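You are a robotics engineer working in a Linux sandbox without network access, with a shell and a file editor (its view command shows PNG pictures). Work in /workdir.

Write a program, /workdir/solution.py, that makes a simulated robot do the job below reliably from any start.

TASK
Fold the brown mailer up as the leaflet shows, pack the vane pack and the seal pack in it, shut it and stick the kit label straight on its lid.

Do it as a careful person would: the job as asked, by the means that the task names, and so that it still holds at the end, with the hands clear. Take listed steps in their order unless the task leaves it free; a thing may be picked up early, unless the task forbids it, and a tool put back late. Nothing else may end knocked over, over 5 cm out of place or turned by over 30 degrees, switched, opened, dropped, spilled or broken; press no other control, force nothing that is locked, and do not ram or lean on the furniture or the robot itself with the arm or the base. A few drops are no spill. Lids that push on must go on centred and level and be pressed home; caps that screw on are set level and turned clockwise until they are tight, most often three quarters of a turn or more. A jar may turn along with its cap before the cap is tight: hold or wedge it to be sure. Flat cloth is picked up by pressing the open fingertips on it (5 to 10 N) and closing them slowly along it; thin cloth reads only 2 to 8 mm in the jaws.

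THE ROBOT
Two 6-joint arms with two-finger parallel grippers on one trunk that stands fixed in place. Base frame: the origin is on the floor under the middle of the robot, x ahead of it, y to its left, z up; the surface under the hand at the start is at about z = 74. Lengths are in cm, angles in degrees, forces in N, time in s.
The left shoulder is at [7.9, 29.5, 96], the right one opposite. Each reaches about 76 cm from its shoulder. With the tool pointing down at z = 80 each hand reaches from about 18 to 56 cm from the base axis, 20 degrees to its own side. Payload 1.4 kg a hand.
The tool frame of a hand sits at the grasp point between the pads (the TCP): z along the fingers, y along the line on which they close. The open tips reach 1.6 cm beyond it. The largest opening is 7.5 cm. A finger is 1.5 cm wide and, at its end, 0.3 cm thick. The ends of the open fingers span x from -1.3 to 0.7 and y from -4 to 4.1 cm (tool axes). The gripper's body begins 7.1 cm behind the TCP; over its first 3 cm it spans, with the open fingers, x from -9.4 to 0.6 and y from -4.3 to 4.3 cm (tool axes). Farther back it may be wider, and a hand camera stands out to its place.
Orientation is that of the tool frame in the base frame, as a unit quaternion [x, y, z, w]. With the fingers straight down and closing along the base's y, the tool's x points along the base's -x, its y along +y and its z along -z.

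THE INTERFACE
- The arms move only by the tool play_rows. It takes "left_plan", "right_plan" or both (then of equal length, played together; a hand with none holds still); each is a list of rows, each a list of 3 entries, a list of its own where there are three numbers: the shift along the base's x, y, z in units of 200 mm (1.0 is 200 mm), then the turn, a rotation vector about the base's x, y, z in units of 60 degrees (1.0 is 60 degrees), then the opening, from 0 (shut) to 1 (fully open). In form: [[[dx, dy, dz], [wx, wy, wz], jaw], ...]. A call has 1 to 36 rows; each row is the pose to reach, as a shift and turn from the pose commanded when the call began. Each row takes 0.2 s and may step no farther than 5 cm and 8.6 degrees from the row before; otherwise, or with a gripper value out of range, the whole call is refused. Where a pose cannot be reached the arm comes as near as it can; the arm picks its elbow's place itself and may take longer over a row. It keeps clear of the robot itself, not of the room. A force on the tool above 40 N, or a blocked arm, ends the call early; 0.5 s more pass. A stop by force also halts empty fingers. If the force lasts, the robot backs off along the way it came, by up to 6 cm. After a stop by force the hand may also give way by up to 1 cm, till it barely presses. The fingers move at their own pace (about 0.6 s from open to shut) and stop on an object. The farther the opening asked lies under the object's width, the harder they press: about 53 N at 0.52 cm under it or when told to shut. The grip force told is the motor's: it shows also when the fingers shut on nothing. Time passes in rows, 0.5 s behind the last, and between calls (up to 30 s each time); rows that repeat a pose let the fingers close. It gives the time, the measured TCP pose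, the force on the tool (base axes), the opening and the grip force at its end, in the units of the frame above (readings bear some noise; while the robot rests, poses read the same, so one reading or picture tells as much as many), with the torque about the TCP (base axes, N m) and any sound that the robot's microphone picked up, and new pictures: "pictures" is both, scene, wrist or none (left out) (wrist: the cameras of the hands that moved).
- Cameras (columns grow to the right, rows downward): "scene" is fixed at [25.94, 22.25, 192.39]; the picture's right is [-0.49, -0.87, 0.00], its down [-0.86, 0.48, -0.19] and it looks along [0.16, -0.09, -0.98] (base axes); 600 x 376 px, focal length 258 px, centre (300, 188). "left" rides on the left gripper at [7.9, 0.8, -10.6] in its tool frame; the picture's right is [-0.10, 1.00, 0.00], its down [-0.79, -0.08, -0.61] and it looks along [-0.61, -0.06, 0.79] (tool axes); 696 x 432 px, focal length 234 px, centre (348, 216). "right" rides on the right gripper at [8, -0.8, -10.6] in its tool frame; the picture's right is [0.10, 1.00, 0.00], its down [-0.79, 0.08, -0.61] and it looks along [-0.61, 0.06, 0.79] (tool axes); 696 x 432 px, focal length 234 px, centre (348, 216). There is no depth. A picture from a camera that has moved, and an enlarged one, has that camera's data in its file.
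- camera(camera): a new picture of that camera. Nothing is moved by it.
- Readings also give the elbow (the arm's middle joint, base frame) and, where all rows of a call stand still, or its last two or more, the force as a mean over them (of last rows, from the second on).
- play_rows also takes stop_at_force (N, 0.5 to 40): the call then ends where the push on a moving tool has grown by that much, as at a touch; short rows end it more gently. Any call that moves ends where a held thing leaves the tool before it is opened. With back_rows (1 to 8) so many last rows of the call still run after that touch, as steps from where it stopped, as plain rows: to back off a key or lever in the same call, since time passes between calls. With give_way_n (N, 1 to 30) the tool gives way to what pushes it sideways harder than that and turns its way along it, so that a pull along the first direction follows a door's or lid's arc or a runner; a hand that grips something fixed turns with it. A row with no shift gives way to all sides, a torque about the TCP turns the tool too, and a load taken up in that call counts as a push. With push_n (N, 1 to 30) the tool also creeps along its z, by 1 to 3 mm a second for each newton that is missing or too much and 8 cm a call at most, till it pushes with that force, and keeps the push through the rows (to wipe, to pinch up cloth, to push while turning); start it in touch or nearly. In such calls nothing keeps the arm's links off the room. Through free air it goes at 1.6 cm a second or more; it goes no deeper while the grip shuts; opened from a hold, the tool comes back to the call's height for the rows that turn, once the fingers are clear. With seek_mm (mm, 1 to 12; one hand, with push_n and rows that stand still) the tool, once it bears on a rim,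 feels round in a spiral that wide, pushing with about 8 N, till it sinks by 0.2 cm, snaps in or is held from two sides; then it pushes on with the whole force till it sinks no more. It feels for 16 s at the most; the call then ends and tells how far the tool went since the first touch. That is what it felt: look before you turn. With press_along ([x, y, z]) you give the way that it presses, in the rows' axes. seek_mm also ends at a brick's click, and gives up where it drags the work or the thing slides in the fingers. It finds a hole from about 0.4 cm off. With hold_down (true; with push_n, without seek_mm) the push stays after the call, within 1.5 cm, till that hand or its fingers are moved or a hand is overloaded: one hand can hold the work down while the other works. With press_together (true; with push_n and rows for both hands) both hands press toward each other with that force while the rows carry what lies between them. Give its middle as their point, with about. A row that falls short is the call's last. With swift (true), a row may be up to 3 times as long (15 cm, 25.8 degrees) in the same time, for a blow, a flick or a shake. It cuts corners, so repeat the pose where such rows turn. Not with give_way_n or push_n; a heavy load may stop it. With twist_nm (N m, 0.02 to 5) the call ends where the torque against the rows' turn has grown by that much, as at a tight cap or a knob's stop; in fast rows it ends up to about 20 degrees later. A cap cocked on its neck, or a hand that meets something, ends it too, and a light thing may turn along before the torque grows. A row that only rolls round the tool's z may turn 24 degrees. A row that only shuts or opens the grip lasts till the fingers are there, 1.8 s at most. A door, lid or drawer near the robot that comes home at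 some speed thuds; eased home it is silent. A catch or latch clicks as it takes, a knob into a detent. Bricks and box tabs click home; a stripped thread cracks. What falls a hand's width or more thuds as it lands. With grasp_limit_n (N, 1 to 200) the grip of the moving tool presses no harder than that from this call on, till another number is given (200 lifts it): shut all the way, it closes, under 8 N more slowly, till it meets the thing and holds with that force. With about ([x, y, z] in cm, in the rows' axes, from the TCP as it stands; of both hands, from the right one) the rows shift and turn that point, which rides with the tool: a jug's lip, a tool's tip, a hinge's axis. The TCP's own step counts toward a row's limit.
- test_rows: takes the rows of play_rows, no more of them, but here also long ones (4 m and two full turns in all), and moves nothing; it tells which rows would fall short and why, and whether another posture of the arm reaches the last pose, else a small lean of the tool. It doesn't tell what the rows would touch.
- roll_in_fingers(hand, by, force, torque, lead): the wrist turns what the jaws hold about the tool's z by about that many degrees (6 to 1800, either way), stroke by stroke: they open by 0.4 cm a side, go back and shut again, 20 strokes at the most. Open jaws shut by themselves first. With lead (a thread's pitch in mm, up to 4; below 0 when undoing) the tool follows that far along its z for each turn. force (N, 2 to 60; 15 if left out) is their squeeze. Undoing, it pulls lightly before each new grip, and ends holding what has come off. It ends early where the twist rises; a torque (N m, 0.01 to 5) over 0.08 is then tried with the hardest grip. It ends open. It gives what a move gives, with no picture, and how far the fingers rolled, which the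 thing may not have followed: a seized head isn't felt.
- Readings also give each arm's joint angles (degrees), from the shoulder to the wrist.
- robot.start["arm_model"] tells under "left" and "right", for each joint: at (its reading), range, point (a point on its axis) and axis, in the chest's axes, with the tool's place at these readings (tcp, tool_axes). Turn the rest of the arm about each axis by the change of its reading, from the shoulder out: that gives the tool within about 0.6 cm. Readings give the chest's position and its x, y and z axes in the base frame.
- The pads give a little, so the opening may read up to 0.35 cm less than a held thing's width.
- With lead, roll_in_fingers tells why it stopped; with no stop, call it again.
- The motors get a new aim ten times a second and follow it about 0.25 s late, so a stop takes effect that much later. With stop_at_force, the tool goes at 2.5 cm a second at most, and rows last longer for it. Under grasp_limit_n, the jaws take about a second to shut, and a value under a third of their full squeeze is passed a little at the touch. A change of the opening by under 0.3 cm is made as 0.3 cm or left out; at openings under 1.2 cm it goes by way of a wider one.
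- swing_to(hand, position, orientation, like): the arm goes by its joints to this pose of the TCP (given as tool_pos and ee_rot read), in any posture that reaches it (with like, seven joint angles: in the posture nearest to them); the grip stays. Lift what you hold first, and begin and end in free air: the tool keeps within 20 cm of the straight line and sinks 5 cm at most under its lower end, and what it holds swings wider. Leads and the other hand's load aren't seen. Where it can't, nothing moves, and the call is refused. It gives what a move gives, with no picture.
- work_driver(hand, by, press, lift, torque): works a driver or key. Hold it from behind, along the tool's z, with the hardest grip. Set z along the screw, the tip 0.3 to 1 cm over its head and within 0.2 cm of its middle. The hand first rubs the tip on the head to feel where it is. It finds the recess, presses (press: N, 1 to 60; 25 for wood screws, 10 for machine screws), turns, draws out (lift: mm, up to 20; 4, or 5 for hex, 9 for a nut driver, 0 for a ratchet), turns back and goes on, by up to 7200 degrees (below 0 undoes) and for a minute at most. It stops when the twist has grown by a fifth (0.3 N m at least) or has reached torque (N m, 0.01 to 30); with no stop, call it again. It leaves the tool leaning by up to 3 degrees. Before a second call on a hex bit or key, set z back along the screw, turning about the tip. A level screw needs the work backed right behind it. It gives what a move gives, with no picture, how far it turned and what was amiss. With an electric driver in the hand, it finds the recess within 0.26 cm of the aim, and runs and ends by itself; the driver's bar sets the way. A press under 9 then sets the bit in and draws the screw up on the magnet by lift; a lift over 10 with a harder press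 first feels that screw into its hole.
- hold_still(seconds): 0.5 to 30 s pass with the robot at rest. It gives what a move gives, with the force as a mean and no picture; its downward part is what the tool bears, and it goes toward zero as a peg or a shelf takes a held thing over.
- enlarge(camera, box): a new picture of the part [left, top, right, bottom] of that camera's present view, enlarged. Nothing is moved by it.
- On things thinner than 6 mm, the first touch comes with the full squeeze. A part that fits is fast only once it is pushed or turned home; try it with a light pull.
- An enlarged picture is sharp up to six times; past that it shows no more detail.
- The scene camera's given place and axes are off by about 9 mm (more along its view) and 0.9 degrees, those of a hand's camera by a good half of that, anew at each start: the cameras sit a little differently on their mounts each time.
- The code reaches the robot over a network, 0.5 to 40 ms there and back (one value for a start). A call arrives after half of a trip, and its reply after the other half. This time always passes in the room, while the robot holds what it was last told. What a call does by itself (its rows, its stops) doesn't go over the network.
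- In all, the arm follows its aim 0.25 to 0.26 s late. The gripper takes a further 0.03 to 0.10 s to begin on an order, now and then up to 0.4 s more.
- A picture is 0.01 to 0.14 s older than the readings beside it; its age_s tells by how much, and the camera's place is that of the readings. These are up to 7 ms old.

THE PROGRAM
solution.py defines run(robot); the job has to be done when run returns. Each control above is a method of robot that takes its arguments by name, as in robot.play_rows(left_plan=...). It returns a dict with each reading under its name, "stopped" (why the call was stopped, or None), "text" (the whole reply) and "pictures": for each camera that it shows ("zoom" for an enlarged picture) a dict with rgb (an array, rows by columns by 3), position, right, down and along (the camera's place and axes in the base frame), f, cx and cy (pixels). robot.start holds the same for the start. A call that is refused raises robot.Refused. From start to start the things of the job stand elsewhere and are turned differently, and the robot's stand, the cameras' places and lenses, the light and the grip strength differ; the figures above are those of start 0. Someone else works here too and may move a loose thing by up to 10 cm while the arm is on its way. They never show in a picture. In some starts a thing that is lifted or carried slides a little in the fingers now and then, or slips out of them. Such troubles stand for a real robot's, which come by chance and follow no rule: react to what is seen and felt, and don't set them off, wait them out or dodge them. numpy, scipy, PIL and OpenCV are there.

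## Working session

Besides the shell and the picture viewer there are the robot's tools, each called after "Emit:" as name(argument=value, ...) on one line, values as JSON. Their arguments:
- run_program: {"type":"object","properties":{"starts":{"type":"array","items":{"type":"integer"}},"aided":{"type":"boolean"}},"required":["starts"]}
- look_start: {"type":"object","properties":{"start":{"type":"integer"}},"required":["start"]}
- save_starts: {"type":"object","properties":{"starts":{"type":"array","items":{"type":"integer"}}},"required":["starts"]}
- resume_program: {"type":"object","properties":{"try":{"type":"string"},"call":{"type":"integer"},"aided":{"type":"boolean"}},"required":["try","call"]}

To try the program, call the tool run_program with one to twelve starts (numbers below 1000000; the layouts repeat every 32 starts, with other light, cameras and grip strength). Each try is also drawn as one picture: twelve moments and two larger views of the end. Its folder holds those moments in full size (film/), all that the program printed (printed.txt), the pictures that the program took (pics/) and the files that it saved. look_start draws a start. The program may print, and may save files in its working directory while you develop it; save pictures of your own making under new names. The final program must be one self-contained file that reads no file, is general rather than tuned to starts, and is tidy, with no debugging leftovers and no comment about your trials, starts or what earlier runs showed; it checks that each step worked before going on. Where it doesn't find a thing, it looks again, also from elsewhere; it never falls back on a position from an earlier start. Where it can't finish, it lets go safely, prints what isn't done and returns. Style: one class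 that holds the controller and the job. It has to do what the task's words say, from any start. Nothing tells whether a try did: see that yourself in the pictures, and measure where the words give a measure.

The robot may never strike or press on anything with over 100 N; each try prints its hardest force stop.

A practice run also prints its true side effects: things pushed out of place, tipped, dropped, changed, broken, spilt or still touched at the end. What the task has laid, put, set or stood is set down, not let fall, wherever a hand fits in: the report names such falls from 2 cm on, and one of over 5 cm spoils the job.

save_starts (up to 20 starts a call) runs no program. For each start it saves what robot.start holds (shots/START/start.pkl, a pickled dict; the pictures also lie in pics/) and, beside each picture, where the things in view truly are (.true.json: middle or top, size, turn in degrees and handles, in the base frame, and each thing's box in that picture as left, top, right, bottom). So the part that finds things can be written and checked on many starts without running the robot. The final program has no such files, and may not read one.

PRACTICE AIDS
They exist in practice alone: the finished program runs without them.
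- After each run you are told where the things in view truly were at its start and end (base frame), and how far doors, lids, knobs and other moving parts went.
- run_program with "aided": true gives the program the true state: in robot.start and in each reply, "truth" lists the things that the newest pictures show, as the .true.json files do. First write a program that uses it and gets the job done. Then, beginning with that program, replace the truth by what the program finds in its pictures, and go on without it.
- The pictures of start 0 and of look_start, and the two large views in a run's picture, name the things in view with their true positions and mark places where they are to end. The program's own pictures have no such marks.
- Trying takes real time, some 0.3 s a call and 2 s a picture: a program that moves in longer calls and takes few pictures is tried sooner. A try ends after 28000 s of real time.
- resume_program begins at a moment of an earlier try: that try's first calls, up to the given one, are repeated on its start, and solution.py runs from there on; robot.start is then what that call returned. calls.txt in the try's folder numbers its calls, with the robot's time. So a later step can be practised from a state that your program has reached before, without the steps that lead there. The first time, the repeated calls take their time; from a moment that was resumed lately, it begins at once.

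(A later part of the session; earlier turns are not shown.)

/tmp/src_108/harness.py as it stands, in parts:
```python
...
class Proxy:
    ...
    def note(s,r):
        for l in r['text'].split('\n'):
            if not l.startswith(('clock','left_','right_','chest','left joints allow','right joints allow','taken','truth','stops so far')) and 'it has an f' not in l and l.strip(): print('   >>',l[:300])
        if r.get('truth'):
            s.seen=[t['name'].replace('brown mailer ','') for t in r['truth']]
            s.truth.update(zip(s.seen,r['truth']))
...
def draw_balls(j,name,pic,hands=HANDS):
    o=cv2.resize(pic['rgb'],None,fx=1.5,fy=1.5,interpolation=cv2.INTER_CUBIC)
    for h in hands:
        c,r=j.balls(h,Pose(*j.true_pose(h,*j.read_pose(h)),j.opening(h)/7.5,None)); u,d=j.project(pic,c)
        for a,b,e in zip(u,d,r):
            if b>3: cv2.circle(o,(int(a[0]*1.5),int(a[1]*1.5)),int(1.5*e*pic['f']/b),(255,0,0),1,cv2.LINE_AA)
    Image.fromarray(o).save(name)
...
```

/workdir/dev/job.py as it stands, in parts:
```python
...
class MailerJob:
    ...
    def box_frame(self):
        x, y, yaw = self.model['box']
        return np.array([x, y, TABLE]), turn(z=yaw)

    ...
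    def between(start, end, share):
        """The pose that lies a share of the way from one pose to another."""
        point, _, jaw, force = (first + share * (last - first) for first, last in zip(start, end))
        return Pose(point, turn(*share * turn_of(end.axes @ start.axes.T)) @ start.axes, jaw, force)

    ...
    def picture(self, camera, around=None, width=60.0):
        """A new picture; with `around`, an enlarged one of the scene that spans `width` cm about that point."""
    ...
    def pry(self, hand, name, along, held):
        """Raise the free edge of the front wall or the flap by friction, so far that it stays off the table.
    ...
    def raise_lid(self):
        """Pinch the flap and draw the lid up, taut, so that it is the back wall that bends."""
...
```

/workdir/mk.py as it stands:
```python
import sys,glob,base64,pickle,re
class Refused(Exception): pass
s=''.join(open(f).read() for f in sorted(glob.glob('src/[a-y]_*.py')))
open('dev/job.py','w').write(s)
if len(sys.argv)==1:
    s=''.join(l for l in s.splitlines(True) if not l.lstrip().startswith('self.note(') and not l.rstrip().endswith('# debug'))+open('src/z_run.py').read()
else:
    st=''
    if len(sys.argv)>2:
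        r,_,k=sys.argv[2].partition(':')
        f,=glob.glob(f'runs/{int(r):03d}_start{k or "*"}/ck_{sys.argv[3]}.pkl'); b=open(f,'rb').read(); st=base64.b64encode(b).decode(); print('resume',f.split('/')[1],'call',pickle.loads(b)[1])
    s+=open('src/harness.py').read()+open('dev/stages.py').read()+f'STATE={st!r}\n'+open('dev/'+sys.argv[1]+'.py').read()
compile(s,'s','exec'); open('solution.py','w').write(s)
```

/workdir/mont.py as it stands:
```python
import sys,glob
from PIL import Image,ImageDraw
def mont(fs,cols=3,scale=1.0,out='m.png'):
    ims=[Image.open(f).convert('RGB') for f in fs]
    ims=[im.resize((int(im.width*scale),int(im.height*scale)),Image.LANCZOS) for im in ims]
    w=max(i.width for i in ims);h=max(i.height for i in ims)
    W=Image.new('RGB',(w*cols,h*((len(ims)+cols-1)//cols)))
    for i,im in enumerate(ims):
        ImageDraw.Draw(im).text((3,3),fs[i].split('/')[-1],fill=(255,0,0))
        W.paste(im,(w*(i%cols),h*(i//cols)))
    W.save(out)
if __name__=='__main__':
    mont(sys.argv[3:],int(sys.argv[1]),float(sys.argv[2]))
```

```bash
cd /workdir && cat > dev/x27.py <<'E'
def experiment(j):
    j.pry('left','flap',0,15); mv=j.move; o,A=j.box_frame()
    def move(step=3.0,dwell=0,**paths):
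        if step==1.5 and len(paths.get('left',[]))==2:
            j.note('before','left'); a=j.goal['left']; b=paths['left'][1]
            draw_balls(j,f'a0.png',j.picture('scene',o+A@(0,33,5),50),('left',))
            for s in (.3,.55,.8,1):
                try: mv(step,left=j.between(a,b,s))
                finally: j.note(f'{s}','left',cam='left')
            raise Stop
        mv(step,dwell,**paths)
    j.move=move
    try: j.raise_lid()
    except Stop: pass
E
python mk.py x27 108:12 look11
```

```text
resume 108_start12 call 241
```

Emit:
resume_program(try="108_start12", call=241, aided=true)

```text
start 12: the program ran to its end; ended at 419 s after 31 calls; force stops 0; side effects: sk box is still touched; picture: runs/111_start12/film.png
truly, at the start (base frame, cm): brown mailer middle [40.5, 12.7, 74.1], turned 106.0 degrees; vane pack middle [61.4, 30.2, 74.9], turned 91.0 degrees; brown mailer inside top [40.1, 12.6, 74.3], turned 106.0 degrees; seal pack middle [43.7, 44.6, 74.8], turned -40.0 degrees; kit label middle [38.1, -24.8, 81.5], turned -85.0 degrees; brown mailer left lid wing middle [25.6, -3.1, 74.1], turned to 0.0 degrees (shut 90.0, open 0.0); brown mailer left back ear middle [35.0, -1.6, 74.1], turned to 0.0 degrees (shut 90.0, open 0.0); brown mailer lid middle [22.6, 7.6, 74.1], turned to -0.0 degrees (shut 90.0, open 0.0); brown mailer back wall middle [31.5, 10.2, 74.1], turned to -0.0 degrees (shut 90.0, open 0.0); brown mailer tuck flap middle [14.1, 5.2, 74.1], turned to -0.0 degrees (shut 90.0, open 0.0); brown mailer left outer wall middle [44.1, 0.1, 74.1], turned to 0.0 degrees (shut 90.0, open 0.0); brown mailer left wall top middle [45.1, -3.3, 74.1], turned to 0.0 degrees (shut 90.0, open 0.0); brown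 mailer left inner wall middle [46.1, -6.7, 74.1], turned to 0.0 degrees (shut 90.0, open 0.0); label feeder middle [41.4, -24.5, 77.7], turned -85.0 degrees; brown mailer right lid wing middle [19.5, 18.3, 74.1], turned to 0.0 degrees (shut 90.0, open 0.0); brown mailer right back ear middle [28.2, 22.0, 74.1], turned to 0.0 degrees (shut 90.0, open 0.0)
truly, at the end (base frame, cm): brown mailer middle [39.0, 3.5, 74.1], turned 8.0 degrees; vane pack middle [39.5, 54.1, 74.9], turned -179.0 degrees; brown mailer inside top [39.0, 3.9, 74.3], turned 8.0 degrees; seal pack middle [27.7, 54.3, 74.8], turned 1.0 degrees; kit label middle [38.1, -24.8, 81.5], turned -85.0 degrees; brown mailer tuck flap middle [35.2, 30.4, 75.6], turned to 29.5 degrees (shut 90.0, open 0.0); brown mailer back wall middle [37.7, 12.8, 74.1], turned to 0.0 degrees (shut 90.0, open 0.0); brown mailer lid middle [36.4, 21.9, 74.1], turned to -0.0 degrees (shut 90.0, open 0.0); brown mailer front wall middle [40.3, -5.4, 75.7], turned to 28.4 degrees (shut 90.0, open 0.0); brown mailer left outer wall middle [26.0, 1.6, 74.2], turned to 0.0 degrees (shut 90.0, open 0.0); brown mailer right outer wall middle [52.0, 5.3, 74.2], turned to 0.0 degrees (shut 90.0, open 0.0); brown mailer left back ear middle [25.6, 10.9, 74.2], turned to 0.2 degrees (shut 90.0, open 0.0); brown mailer right back ear middle [49.8, 14.4, 74.2], turned to 0.1 degrees (shut 90.0, open 0.0); brown mailer left lid wing middle [25.4, 20.5, 74.2], turned to 0.1 degrees (shut 90.0, open 0.0); brown mailer right lid wing middle [47.4, 23.6, 74.2], turned to 0.1 degrees (shut 90.0, open 0.0); brown mailer left front ear middle [28.1, -7.0, 75.6], turned to 0.1 degrees (shut 90.0, open 0.0)
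truly, parts that move: brown mailer left lid wing turns from 90 (shut) to 0 (open) degrees: 0 at the start, 0 to 0.1 on the way, 0.1 at the end; brown mailer left back ear turns from 90 (shut) to 0 (open) degrees: 0 at the start, 0 to 0.2 on the way, 0.2 at the end; brown mailer lid turns from 90 (shut) to 0 (open) degrees: -0 at the start, -0 to -0 on the way, -0 at the end; brown mailer back wall turns from 90 (shut) to 0 (open) degrees: -0 at the start, -0 to -0 on the way, 0 at the end; brown mailer tuck flap turns from 90 (shut) to 0 (open) degrees: -0 at the start, -0.1 to 57.7 on the way, 29.5 at the end; brown mailer left outer wall turns from 90 (shut) to 0 (open) degrees: 0 at the start, -0.1 to 0.1 on the way, 0 at the end; brown mailer left wall top turns from 90 (shut) to 0 (open) degrees: 0 at the start, 0 to 0.5 on the way, 0.4 at the end; brown mailer left inner wall turns from 90 (shut) to 0 (open) degrees: 0 at the start, 0 to 0 on the way, -0 at the end
```

```bash
cd /workdir && cat runs/111_start12/out.txt | sed -E "s/ tilt 0//; s/  +/ /g; s/\[ /[/g" | cut -c1-200; python mont.py 3 0.6 runs/111_start12/a0.png $(ls runs/111_start12/pics/*left.png | tail -2)
```

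```text
stray 0.0
386 #248 caught front=28? box [39.0, 3.5] 8.0 l [-0.36 30.31 0.02] want [0. 30.7 0.23] F [-1.48 9.89 3.4 ] w 0.0
391 #251 pried front=28? flap=11 box [39.0, 3.5] 8.0 l [0.41 25.99 3.95] want [0. 28.99 4.36] F [-0.03 -0.2 -0.4 ] w 0.0
400 #255 caught front=28? flap=11 box [39.0, 3.5] 8.0 l [-0.27 30.46 0.03] want [0. 30.7 0.23] F [0.87 10.88 3.4 ] w 0.0
405 #258 pried front=28? flap=58 box [39.0, 3.5] 8.0 l [-0.21 28.09 3.98] want [0. 28.99 4.36] F [-0.9 5.27 0.7 ] w 0.0
415 #263 before front=28 flap=30 box [39.0, 3.5] 8.0 l [-0.09 32.83 2.43] want [0. 33. 2.5] F [0.54 1.04 -0.4 ] w 3.4
416 #266 0.3 front=28 flap=30 box [39.0, 3.5] 8.0 l [-0.12 31.31 2.19] want [0. 31.32 2.35] F [3.06 6.95 -4.6 ] w 3.4
417 #268 0.55 front=28 flap=30 box [39.0, 3.5] 8.0 l [-0.09 29.88 2.07] want [0. 29.92 2.22] F [1.66 2.6 -2.3 ] w 3.4
418 #270 0.8 front=28 flap=30 box [39.0, 3.5] 8.0 l [-0.14 28.39 2.01] want [0. 28.52 2.1 ] F [1.79 3.49 -1.8 ] w 3.4
419 #272 1 front=28 flap=30 box [39.0, 3.5] 8.0 l [-0.15 27.33 1.9 ] want [0. 27.4 2. ] F [0.05 2.62 -1.3 ] w 3.4
real 73 cpu 4
```

View /workdir/m.png

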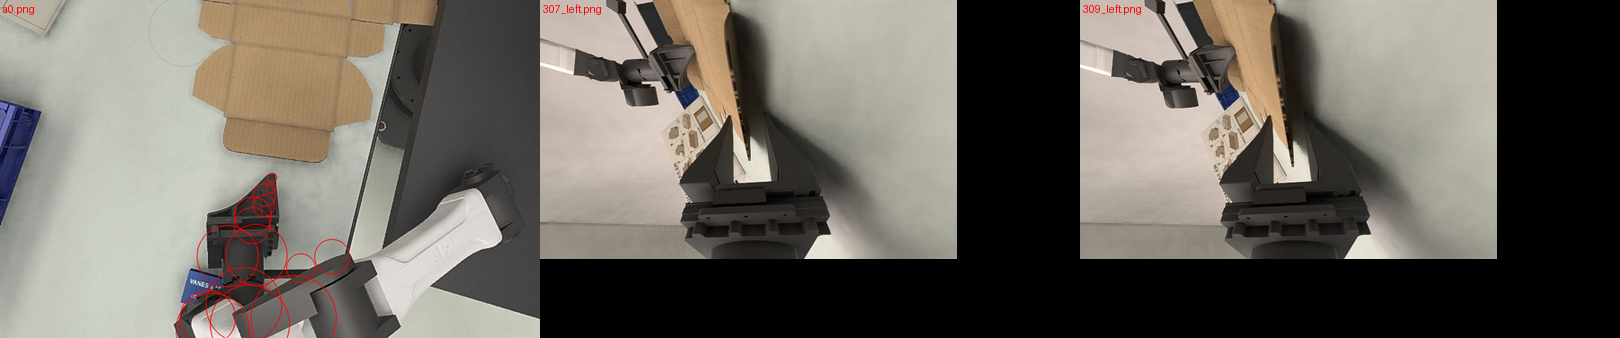

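```bash
cd /workdir && cat > /tmp/t.py <<'E'
import re,glob,numpy as np
for tag in ('47','pried','caught'):
    rows=[]
    for f in sorted(glob.glob('runs/*/out.txt')):
        if int(f[5:8])<85: continue
        for l in open(f):
            m=re.match(r'\d+ #\d+ '+tag+r' (.*?) box .*? ([lr]) \[(.*?)\] want \[(.*?)\]',l)
            if not m: continue
            a,b=(np.array(m[i].split(),float) for i in (3,4)); k=0 if abs(b[0])>10 else 1
            d=((a-b)[k]*np.sign(b[k]),(a-b)[2]); A=dict(re.findall(r'(\w+)=(-?\d+)',m[1]))
            s=m[2]
            ang=sum(float(A.get(s+x,0)) for x in 'oti') if k==0 else float(A.get('front' if b[1]<0 else 'flap',0))
            rows.append((k,ang,*d,np.linalg.norm(a-b)))
    rows=np.array(rows); print(tag,len(rows))
    if tag=='caught': print(np.percentile(rows[:,2],[0,2,10,50,90,100]).round(1),np.sort(rows[:,4])[-8:].round(1)); continue
    print(' '.join(f'{r[1]:.0f}:{r[2]:.1f},{r[3]:.1f}' for r in rows[rows[:,1].argsort()]))
E
python /tmp/t.py
```

```text
47 27
0:-1.8,-0.6 34:0.6,-1.4 34:0.6,-1.5 35:0.5,-1.2 35:0.5,-1.3 35:0.4,-1.2 35:0.5,-1.2 35:0.4,-1.2 35:0.5,-1.3 35:0.4,-1.2 35:0.5,-1.3 37:0.4,-1.2 37:0.3,-0.9 38:0.3,-0.9 38:0.2,-0.8 39:0.1,-0.8 40:0.1,-1.0 40:0.2,-0.6 41:-0.0,-0.5 41:0.2,-0.6 41:0.2,-0.6 42:0.1,-0.4 42:0.1,-0.4 42:-0.0,-0.4 42:0.1,-0.4 43:-0.0,-0.7 45:-0.2,-0.1
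pried 33
0:-4.6,-0.3 5:-4.0,-0.4 5:-3.5,-0.6 6:-4.6,0.1 6:-4.2,-0.7 6:-4.7,0.2 7:-4.3,-0.2 7:-4.2,-0.4 7:-4.8,0.1 8:-4.0,-0.1 8:-4.6,-0.2 10:-3.2,-0.8 11:-3.0,-0.4 12:-2.7,-0.5 14:-3.1,-0.5 40:0.0,-0.5 40:0.1,-0.6 41:-0.1,-0.5 42:-0.1,-0.4 42:-0.2,-0.3 49:-0.4,-0.5 51:-0.7,-0.2 51:-0.4,-0.3 52:-0.7,-0.2 52:-0.5,-0.4 52:-0.7,-0.4 53:-0.8,-0.3 53:-0.8,-0.2 54:-0.8,-0.3 56:-1.0,-0.4 57:-0.9,-0.4 58:-0.9,-0.4 61:-1.0,-0.3
caught 65
[-4.2 -4.1 -0.7 -0.5 -0.3 -0.1] [0.8 0.8 0.9 4.  4.  4.1 4.2 4.3]
```

```bash
cd /workdir && wc -l src/*.py && cat src/a_head.py src/b_motion.py
```

```text
   163 src/a_head.py
   303 src/b_motion.py
   305 src/c_vision.py
   116 src/d_things.py
   190 src/e_slide.py
   102 src/f_packs.py
   348 src/g_fold.py
   107 src/h_shut.py
    69 src/harness.py
   139 src/i_label.py
    70 src/j_job.py
     4 src/z_run.py
  1916 total
"""Fold a roll-end mailer, pack two packs in it, shut it and label it, with two soft arms.

Lengths are in cm, angles in degrees and forces in N. Box axes: x along the front wall, y from the
front wall toward the lid, z up, with the origin on the table under the middle of the bottom.
"""
import re
from collections import namedtuple
from contextlib import suppress
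from copy import deepcopy
from functools import partial
from itertools import product

import cv2
import numpy as np
from scipy.ndimage import distance_transform_edt, map_coordinates, minimum_filter
from scipy.sparse.csgraph import dijkstra
from scipy.spatial import KDTree
from scipy.spatial.transform import Rotation

TABLE = 74.0
CARD = 0.3
LID_TOP = 6.7
HANDS = ('left', 'right')
SIDE = {'left': 1, 'right': -1}
OTHER = {'left': 'right', 'right': 'left'}
DOWN = np.diag([-1.0, 1.0, -1.0])
UP = np.array([0.0, 0.0, 1.0])

PACKS = {'seal pack': (7.0, 5.2, 1.7), 'vane pack': (5.8, 4.6, 1.8)}
LABEL = (10.0, 7.6, 7.5)
FEEDER = (12.0, 11.8, 7.5)
ROOM_CORNER, ROOM_SIZE = np.array([0, -70, TABLE]), (90, 145, 40)

# The arm: links from the shoulder outward, joint limits, stiffness (N m / rad) and the lag by friction.
SHOULDER, UPPER_ARM, FOREARM = (2.0, 0, 0), (0, 0, 26.4), (-6.0, 0, 24.5)
WRIST, GRIPPER = (0, 0, 7.39), (4.39, 0, 16.63)
JOINT_LOW = np.array([-140, -86, 24, -86, -86, -116])
JOINT_HIGH = np.array([140, 116, 173, 86, 86, 116])
STIFFNESS = np.array([80.0, 80, 80, 12, 14, 10])
FRICTION = np.array([0.15, 0.33, 0.2, 0.28, 0.19, 0.21])
USUAL_POSTURE = np.array([0.0, 30, 100, 50, 0, 0])
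LONGEST_LEAD = 10.5
JAW_SPAN = 7.5
FINGER_END = 1.6

# Balls (x, y, z, radius; tool axes) that enclose a finger and the rest of a hand.
FINGER_BALLS = np.array([(0, 0, 0.8, 0.8), (-1.2, 0, -2, 1.7), (-3, 0, -5, 2.7)])
HAND_BALLS = np.array([(-2.5, 0, -10, 4.3), (-6.5, 0, -10, 4.3), (8, 0, -10.6, 2.5), (3.5, 0, -12, 2),
                       (-4.4, 0, -16.6, 5)])

# A place for a hand: TCP, tool axes, opening (0 to 1) and the force that the fingertip exerts.
Pose = namedtuple('Pose', 'point axes jaw force')

# A panel of the flat blank: the panel it hangs on, a point of its crease, the direction from the
# crease to its free edge, and its outline.
Panel = namedtuple('Panel', 'parent crease outward outline')


def blank_panels():
    """The panels of the mailer, each after the one that it hangs on."""
    def both(half):
        return half + [(-x, y) for x, y in half[::-1]]

    panels = {
        'bottom': Panel(None, None, None, both([(9.8, -6.15), (9.8, 6.15)])),
        'front': Panel('bottom', (0, -6.15), (0, -1),
                       both([(0.4, -11.6), (1.1, -12.65), (9.5, -12.65), (9.5, -6.15)])),
        'back': Panel('bottom', (0, 6.15), (0, 1), both([(9.5, 6.15), (9.5, 12.65)])),
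        'lid': Panel('back', (0, 12.65), (0, 1), both([(8.7, 12.65), (8.7, 24.6)])),
        'flap': Panel('lid', (0, 24.6), (0, 1), both([(8.2, 24.6), (8.2, 28.2), (7.55, 29.75), (6.0, 30.4)])),
    }
    ear = [(9.5, 6.4), (14.85, 6.4), (15.25, 6.85), (15.25, 10.85), (12.7, 12.2), (9.5, 12.4)]
    wing = [(8.7, 12.85), (9.9, 13.25), (11.4, 14.05), (12.8, 15.6), (14.25, 17.85), (14.25, 21.9), (8.7, 23.9)]
    for side, sign in SIDE.items():
        for name, parent, outline in (
                ('front ear', 'front', [(x, -y) for x, y in ear]),
                ('back ear', 'back', ear),
                ('wing', 'lid', wing),
                ('outer', 'bottom', [(9.8, -6.27), (16.32, -6.27), (16.32, 6.27), (9.8, 6.27)]),
                ('top', side + ' outer', [(16.32, -5.87), (17, -5.87), (17, 5.87), (16.32, 5.87)]),
                ('inner', side + ' top', [(17, -5.85), (23.3, -5.55), (23.3, 5.55), (17, 5.85)])):
            outline = [(-sign * x, y) for x, y in outline]
            panels[f'{side} {name}'] = Panel(parent, (outline[0][0], 0), (-sign, 0), outline)
    return panels


PANELS = blank_panels()

# Points round the lower and the upper face of each panel, equally many for each.
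RIMS = np.array([[np.concatenate([np.linspace((*a, z), (*b, z), 6) for a, b in zip(corners, corners[1:] + corners[:1])])
                  for corners in ((panel.outline + panel.outline[-1:] * 4)[:8] for panel in PANELS.values())]
                 for z in (0, CARD)])

# Where a fingertip can take the card along (right half): near a panel's corner the table rubs least.
FLAT_SPOTS = [(7, -3.5), (7, 3.5), (7.8, 10.7), (7, 14.5), (12.4, 9), (14, -4), (14, 4), (7.8, -10.7), (12.4, -9)]

# The mailer's usual places (x, y, yaw) for the work on its back, on its front and sides, and on its flap.
BACK_PLACE, FRONT_PLACE, FLAP_PLACE = (37, 0, 0), (41, 0, -90), (43, 5, -90)

# How the hand stands while it swings a front or a back ear: at the ear's angles, its roll, its lean outward and to the back.
EAR_POSES = {-1: ((0, 90, 150), (0, 0, 0), (50, 52, 54), (0, -3, 0)),
             1: ((-20, 60, 100, 150), (-10, -10, -10, 0), (54, 52, 45, 30), (-12, -25, -35, -45))}


def turn(x=0.0, y=0.0, z=0.0):
    """The rotation matrix of a rotation vector."""
    return cv2.Rodrigues(np.radians([x, y, z], dtype=float))[0]


def turn_of(matrix):
    """The rotation vector of a rotation matrix."""
    return np.degrees(Rotation.from_matrix(matrix).as_rotvec())


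def wrap(angle, period=360):
    return (angle + period / 2) % period - period / 2


def heading(vector):
    return np.degrees(np.arctan2(vector[1], vector[0]))


def polar(angle, length=1.0):
    return length * np.array([np.cos(np.radians(angle)), np.sin(np.radians(angle))])


def tool_axes(roll=0.0, lean=(0, 0)):
    """Fingers down and rolled about the vertical, then the hand's body leant toward (x, y)."""
    return turn(-lean[1], lean[0]) @ turn(z=roll) @ DOWN


class MailerJob:
    """The controller of the two arms, the vision, and the steps of the job."""

    def __init__(self, robot):
        self.robot = robot
        self.readings = robot.start
        chest = np.array(robot.start['chest position'], float)
        self.mount = {hand: chest + (6, 30 * SIDE[hand], 0) for hand in HANDS}
        # What is estimated from pictures: the box's (x, y, yaw), each crease's angle, the scene camera's
        # error, and for each arm its joint offsets, base shift and camera error, and that camera's tilt when parked.
        self.model = {name: np.zeros(1) for name in PANELS} | {hand + ' parked': np.zeros(3) for hand in HANDS}
        self.model.update(box=np.array([40.0, 0, 0]), scene=np.zeros(6), left=np.zeros(15), right=np.zeros(15))
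        self.sent = {hand: self.read_pose(hand) for hand in HANDS}
        self.goal = {hand: Pose(*self.sent[hand], self.opening(hand) / JAW_SPAN, np.zeros(3)) for hand in HANDS}
        self.slack = {hand: np.zeros(6) for hand in HANDS}
        self.sag = {hand: np.zeros(6) for hand in HANDS}
        self.aim = {hand: self.inverse(hand, *self.sent[hand]) for hand in HANDS}
        self.edges = self.edge_samples()
        self.surface = self.surface_samples()
        self.spread = {}
        self.things = {}
        self.backdrop = np.zeros(ROOM_SIZE[:2], bool)
        self.rehearsal = None
        self.clicks = 0
        self.put_back = None
        self.overview = self.last_look = None
        self.adrift = False
        self.undone = 'finding the things'
        self.troubles = (RuntimeError, robot.Refused)
        self.table_tint = 1.0
        self.map_room()

    # ------------------------------------------------------------------ kinematics

    def forward(self, hand, joints):
        """The TCP and tool axes of a posture, and a point and the axis of each joint."""
        swivel = turn(z=joints[0])
        upper, fore, link = (swivel @ turn(y=pitch) for pitch in np.cumsum(joints[1:4]))
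        shoulder = self.mount[hand] + swivel @ SHOULDER
        elbow = shoulder + upper @ UPPER_ARM
        wrist = elbow + fore @ FOREARM
        centre = wrist + link @ WRIST
        axes = link @ turn(x=joints[4]) @ turn(z=joints[5])
        pivots = np.array([self.mount[hand], shoulder, elbow, wrist, centre, centre])
        spindles = np.array([UP, swivel[:, 1], swivel[:, 1], swivel[:, 1], link[:, 0], axes[:, 2]])
        return centre + axes @ GRIPPER, axes, pivots, spindles

    def inverse(self, hand, point, axes):
        """The posture that puts the tool at a pose; the arm is stretched if that is too far."""
        centre = point - axes @ GRIPPER - self.mount[hand]
        swivel = heading(centre)
        local = turn(z=-swivel) @ axes
        pitch = heading((local[2, 2], local[0, 2])) % 360
        swing = -np.degrees(np.arcsin(np.clip(local[1, 2], -1, 1)))
        roll = heading((turn(y=pitch) @ turn(x=swing)).T @ local[:, 0])
        wrist = np.array([centre[2], np.hypot(*centre[:2]) - SHOULDER[0]]) - polar(pitch, WRIST[2])
        upper, fore = np.linalg.norm(UPPER_ARM), np.linalg.norm(FOREARM)
        bend = np.degrees(np.arccos(np.clip((wrist @ wrist - upper ** 2 - fore ** 2) / (2 * upper * fore), -1, 1)))
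        shoulder = heading(wrist) - heading(polar(bend, fore) + (upper, 0))
        elbow = bend - heading((FOREARM[2], FOREARM[0]))
        return np.array([swivel, shoulder, elbow, pitch - shoulder - elbow, swing, roll])

    def base_shift(self, hand):
        """The shift of an arm's base that goes with its estimated joint offsets."""
        offsets, shift = self.model[hand][:6], self.model[hand][6:9]
        return shift + self.forward(hand, USUAL_POSTURE)[0] - self.forward(hand, USUAL_POSTURE + offsets)[0]

    def true_pose(self, hand, point, axes):
        """Where the tool truly is when the motors read this pose."""
        point, axes = self.forward(hand, self.inverse(hand, point, axes) + self.model[hand][:6])[:2]
        return point + self.base_shift(hand), axes

    def posture(self, hand, pose):
        """The joint aims that put the tool truly at a pose while the fingertip exerts its force."""
        joints = self.inverse(hand, pose.point - self.base_shift(hand), pose.axes)
        point, axes, pivots, spindles = self.forward(hand, joints)
        levers = np.cross(spindles, point + FINGER_END * axes[:, 2] - pivots)
        give = levers @ pose.force / 100 / STIFFNESS
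        return joints - self.model[hand][:6] + np.degrees(give) / max(np.linalg.norm(give @ levers) / LONGEST_LEAD, 1)

    def margin(self, hand, pose):
        """How many degrees the nearest joint stays off its limit at a pose; below 0 is out of reach."""
        joints = self.posture(hand, pose)
        return min((joints - JOINT_LOW).min(), (JOINT_HIGH - joints).min())

    def balls(self, hand, pose):
        """The centres and radii of balls that enclose a hand, its wrist motor and its forearm at a pose."""
        spread = np.array([0, pose.jaw * JAW_SPAN / 2, 0, 0])
        balls = np.vstack([FINGER_BALLS + spread, FINGER_BALLS - spread, HAND_BALLS])
        pivots, spindles = self.forward(hand, self.inverse(hand, pose.point, pose.axes))[2:]
        motor, forearm = pivots[4] - 6.3 * spindles[4], np.linspace(pivots[3], pivots[2], 4)[:3]
        return np.vstack([pose.point + balls[:, :3] @ pose.axes.T, motor, forearm]), np.r_[balls[:, 3], 3.8, [4.5] * 3]

    @staticmethod
    def gap(first, second):
        """The room between two sets of balls."""
        return (np.linalg.norm(first[0][:, None] - second[0], axis=2) - first[1][:, None] - second[1]).min()

    def ease(self, hand, pose, card=None):
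        """How well a pose can be taken, in cm: the least of its joint margin / 3 and its room to other things.

        `card` is a tree of points of the mailer that the hand has to keep clear of, too.
        """
        centres, radii = self.balls(hand, pose)
        room = np.minimum(self.room_at(centres), self.room_at(centres + np.clip(pose.force * (0.4, 0.4, 0), -2, 2)))
        if card is not None:
            room = np.minimum(room, card.query(centres)[0])
        return min(self.margin(hand, pose) / 3, (room - radii).min())

    # ------------------------------------------------------------------ readings and poses

    def read_pose(self, hand):
        return (np.array(self.readings[hand + '_tool_pos'], float),
                Rotation.from_quat(self.readings[hand + '_ee_rot']).as_matrix())

    def opening(self, hand):
        return self.readings[hand + '_grip_width']

    def fingertip(self, hand):
        """The true place of the point midway between the ends of the fingers."""
        point, axes = self.true_pose(hand, *self.read_pose(hand))
        return point + FINGER_END * axes[:, 2]

    def box_frame(self):
        x, y, yaw = self.model['box']
        return np.array([x, y, TABLE]), turn(z=yaw)

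    def in_box(self, point):
        origin, axes = self.box_frame()
        return (point - origin) @ axes

    @staticmethod
    def pose(tip, axes, jaw=0.0, force=(0, 0, 0), on=(0, 0)):
        """The pose that brings the point `on` (tool x, y) at the fingers' end to `tip`."""
        return Pose(np.asarray(tip, float) - axes @ (*on, FINGER_END), axes, jaw, np.asarray(force, float))

    @staticmethod
    def tip_of(pose):
        return pose.point + FINGER_END * pose.axes[:, 2]

    def box_pose(self, tip, roll=0.0, lean=(0, 0), jaw=0.0, force=(0, 0, 0), on=(0, 0)):
        """A pose given in the box's axes."""
        origin, axes = self.box_frame()
        return self.pose(origin + axes @ tip, axes @ tool_axes(roll, lean), jaw, axes @ force, on)

    def carried(self, pose, box):
        """The pose that lies as this one does to the box, once the box is at (x, y, yaw)."""
        origin, axes = self.box_frame()
        spin = turn(z=box[2]) @ axes.T
        return Pose((*box[:2], TABLE) + spin @ (pose.point - origin), spin @ pose.axes, pose.jaw, spin @ pose.force)

    @staticmethod
    def shifted(pose, shift):
        """The pose moved by a shift, and exerting no force."""
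        return pose._replace(point=pose.point + shift, force=np.zeros(3))

    @staticmethod
    def between(start, end, share):
        """The pose that lies a share of the way from one pose to another."""
        point, _, jaw, force = (first + share * (last - first) for first, last in zip(start, end))
        return Pose(point, turn(*share * turn_of(end.axes @ start.axes.T)) @ start.axes, jaw, force)

    # ------------------------------------------------------------------ motion

    def move(self, step=3.0, dwell=0, **paths):
        """Lead one or both hands along straight lines through lists of poses, `step` cm a row at most."""
        paths = {hand: [path] if isinstance(path, Pose) else path for hand, path in paths.items()}
        if self.rehearsal is not None:
            self.rehearsal += [(hand, pose) for hand, path in paths.items() for pose in path]
            self.goal.update({hand: path[-1] for hand, path in paths.items()})
            return
        rows = {hand: [self.goal[hand]] for hand in paths}
        for index in range(max(map(len, paths.values()))):
            legs = {hand: (rows[hand][-1], path[min(index, len(path) - 1)]) for hand, path in paths.items()}
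            count = max(max(np.linalg.norm(end.point - start.point) / step,
                            np.linalg.norm(turn_of(end.axes @ start.axes.T)) / min(7.0, 3 + 3 * step),
                            np.linalg.norm(end.force - start.force) / (3 + 4 * step),
                            1) for start, end in legs.values())
            for share in np.linspace(0, 1, int(np.ceil(count - 1e-6)) + 1)[1:]:
                for hand, leg in legs.items():
                    rows[hand].append(self.between(*leg, share))
        self.play({hand: poses[1:] + poses[-1:] * dwell for hand, poses in rows.items()})

    def play(self, rows, **options):
        """Send true poses to the motors, in as many calls as they need."""
        if min(self.margin(hand, poses[-1]) for hand, poses in rows.items()) < -4:
            raise RuntimeError('a pose is out of reach')
        aims = {hand: [self.motor_aim(hand, pose) for pose in poses] for hand, poses in rows.items()}
        while any(aims.values()):
            aims = self.spaced(aims)
            plans = {hand: [[((point - self.sent[hand][0]) / 20).tolist(),
                             (turn_of(axes @ self.sent[hand][1].T) / 60).tolist(), float(np.clip(jaw, 0, 1))]
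                            for point, axes, jaw in aims[hand][:36]] for hand in aims}
            count = min(next((index for index, row in enumerate(plan) if np.linalg.norm(row[1]) > 2.7), len(plan))
                        for plan in plans.values())
            self.take(self.robot.play_rows(**{hand + '_plan': plan[:count] for hand, plan in plans.items()}, **options))
            stop, short = self.readings['stopped'], re.search(r'out of reach.*?row (\d+)', self.readings['text'])
            self.sent.update({hand: aims[hand][int(short[1]) - 1 if short else count - 1][:2] for hand in aims})
            if stop:
                self.sent = {hand: self.read_pose(hand) for hand in HANDS}
            self.adrift |= bool(short)
            if stop and 'left the tool' in stop:
                count = max(int(re.search(r'row (\d+)', stop)[1]) - 1, 0)
            elif stop or short:
                self.goal = {hand: Pose(*self.true_pose(hand, *self.read_pose(hand)), self.goal[hand].jaw, np.zeros(3))
                             for hand in HANDS}
                raise RuntimeError('a move has been ' + ('stopped' if stop else 'out of reach'))
            aims = {hand: aims[hand][count:] for hand in aims}
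        self.goal.update({hand: poses[-1] for hand, poses in rows.items()})

    def motor_aim(self, hand, pose):
        """What to command next for a pose: each joint is led by its friction, in the way that it moves."""
        joints = self.posture(hand, pose) + self.sag[hand]
        self.slack[hand] = np.clip(self.slack[hand] + 2 * (joints - self.aim[hand]), -FRICTION, FRICTION)
        self.aim[hand] = joints
        return *self.forward(hand, np.clip(joints + self.slack[hand], JOINT_LOW, JOINT_HIGH))[:2], pose.jaw

    def trim(self, *hands):
        """In free air, make up for what the joints' readings still lack."""
        if self.rehearsal is not None:
            return
        self.wait(0.5)
        for hand in hands:
            lack = self.posture(hand, self.goal[hand]) - self.inverse(hand, *self.read_pose(hand))
            self.sag[hand] = np.clip(self.sag[hand] + lack, -1, 1)
        self.move(dwell=1, **{hand: self.goal[hand] for hand in hands})

    def spaced(self, aims):
        """The same aims, with rows put in wherever one would step too far."""
        rows = {hand: [(*self.sent[hand], self.goal[hand].jaw)] for hand in aims}
        for ends in zip(*aims.values()):
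            legs = [(rows[hand][-1], end, turn_of(end[1] @ rows[hand][-1][1].T)) for hand, end in zip(aims, ends)]
            count = 1 + int(max(max(np.linalg.norm(end[0] - start[0]) / 4.8, np.linalg.norm(swing) / 8.3)
                                for start, end, swing in legs))
            for share in np.arange(1, count + 1) / count:
                for hand, (start, end, swing) in zip(aims, legs):
                    rows[hand].append((start[0] + share * (end[0] - start[0]),
                                       turn(*share * swing) @ start[1], end[2]))
        return {hand: poses[1:] for hand, poses in rows.items()}

    def wait(self, seconds):
        if self.rehearsal is None:
            self.take(self.robot.hold_still(seconds=seconds))

    def take(self, reply):
        """Keep the readings of a reply, and count the clicks that it tells of."""
        self.readings = reply
        self.clicks += sum(line.count('click') for line in reply['text'].splitlines() if line.startswith('heard'))

    def route(self, hand, start, end, other, load=0.0):
        """The cost and the poses of the best way through free air; `other` is the other hand's balls.

        The way runs by the joints between places over or behind its two ends. `load` is the radius of a held thing.
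        """
        def retreats(pose):
            shifts = [UP * height for height in (4, 10, 18, 27)] + [-pose.axes[:, 2] * way for way in (6, 14)]
            return [self.shifted(pose, shift) for shift in shifts]

        card = KDTree(self.card_points())
        stops = [start, end, self.home(hand)] + retreats(start) + retreats(end)
        postures = [np.clip(self.inverse(hand, *stop[:2]), JOINT_LOW + 3, JOINT_HIGH - 3) for stop in stops]

        def leg(first, last):
            count = 1 + int(max(np.linalg.norm(stops[last].point - stops[first].point) / 3.5,
                                np.abs(postures[last] - postures[first]).max() / 12))
            jaw = max(start.jaw, end.jaw) if first and last != 1 else stops[int(first > 0)].jaw
            return [Pose(*self.forward(hand, joints)[:2], jaw, np.zeros(3))
                    for joints in np.linspace(postures[first], postures[last], count + 1)[1:]]

        def toll(pose):
            centres, radii = self.balls(hand, pose)
            centres, radii = np.vstack([centres, pose.point]), np.r_[radii, load]
            room = np.minimum.reduce([self.room_at(centres), card.query(centres)[0], centres[:, 2] - TABLE + 1.5])
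            return 1 + max(3 - min((room - radii).min(), self.gap((centres, radii), other) - 3), 0) ** 3

        costs = np.array([[np.linalg.norm(last.point - first.point) / 4 + 1 for last in stops] for first in stops])
        legs = {}
        while True:
            lengths, before = dijkstra(costs, indices=0, return_predecessors=True)
            way = [1]
            while way[0]:
                way.insert(0, before[way[0]])
            pairs = list(zip(way, way[1:]))
            if all(pair in legs for pair in pairs):
                path = [start] + [pose for pair in pairs for pose in legs[pair]][:-1]
                return lengths[1], path[1:] + [self.between(path[-1], end, share) for share in (0.55, 0.85, 1)]
            for pair in set(pairs) - set(legs):
                legs[pair] = leg(*pair)
                costs[pair] = 1 + sum(map(toll, legs[pair]))

    def travel(self, load=0.0, **ends):
        """Bring one or both hands to poses in free air, clear of each other and of all things."""
        if self.rehearsal is not None:
            self.move(**ends)
            return
        options = []
        for order in dict.fromkeys((tuple(ends), tuple(ends)[::-1])):
            places, paths, total = dict(self.goal), {}, 0
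            for hand in order:
                other = OTHER[hand]
                cost, paths[hand] = self.route(hand, places[hand], ends[hand], self.balls(other, places[other]), load)
                places[hand], total = ends[hand], total + cost
            options.append((total, paths))
        paths = min(options, key=lambda option: option[0])[1]
        self.sag.update({hand: np.zeros(6) for hand in ends})
        gaps = [self.gap(*(self.balls(hand, ([self.goal[hand]] + paths.get(hand, []))[:count + 1][-1]) for hand in HANDS))
                for count in range(1 + max(map(len, paths.values())))]
        if min(gaps) >= min(gaps[0], gaps[-1], 6):
            self.move(step=4.5, **paths)
        else:
            for hand, path in paths.items():
                self.move(step=4.5, **{hand: path})

    def home(self, hand):
        """The pose in which a hand is out of the scene camera's view of the work, and sees it from the side."""
        return self.pose((29, 42 * SIDE[hand], TABLE + 21), tool_axes(0, (-18, 27 * SIDE[hand])), self.goal[hand].jaw)

    def park(self, *hands):
        self.travel(**{hand: self.home(hand) for hand in hands or HANDS})

    def withdraw(self, hand, distance):
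        """Draw a hand back along its fingers."""
        pose = self.goal[hand]
        self.move(step=2, **{hand: [self.shifted(pose, 0), self.shifted(pose, -distance * pose.axes[:, 2])]})

    def check(self, condition, trouble):
        """Break off the present step unless a condition holds."""
        if not condition and self.rehearsal is None:
            raise RuntimeError(trouble)

    def pinch(self, hand, name):
        """Shut the jaws on a panel."""
        self.move(dwell=4, **{hand: self.goal[hand]._replace(jaw=0.0)})
        self.note('pinch ' + name, hand, cam=None)
        self.check(0.1 < self.opening(hand) < 1, f'the jaws have missed the {name}')
```

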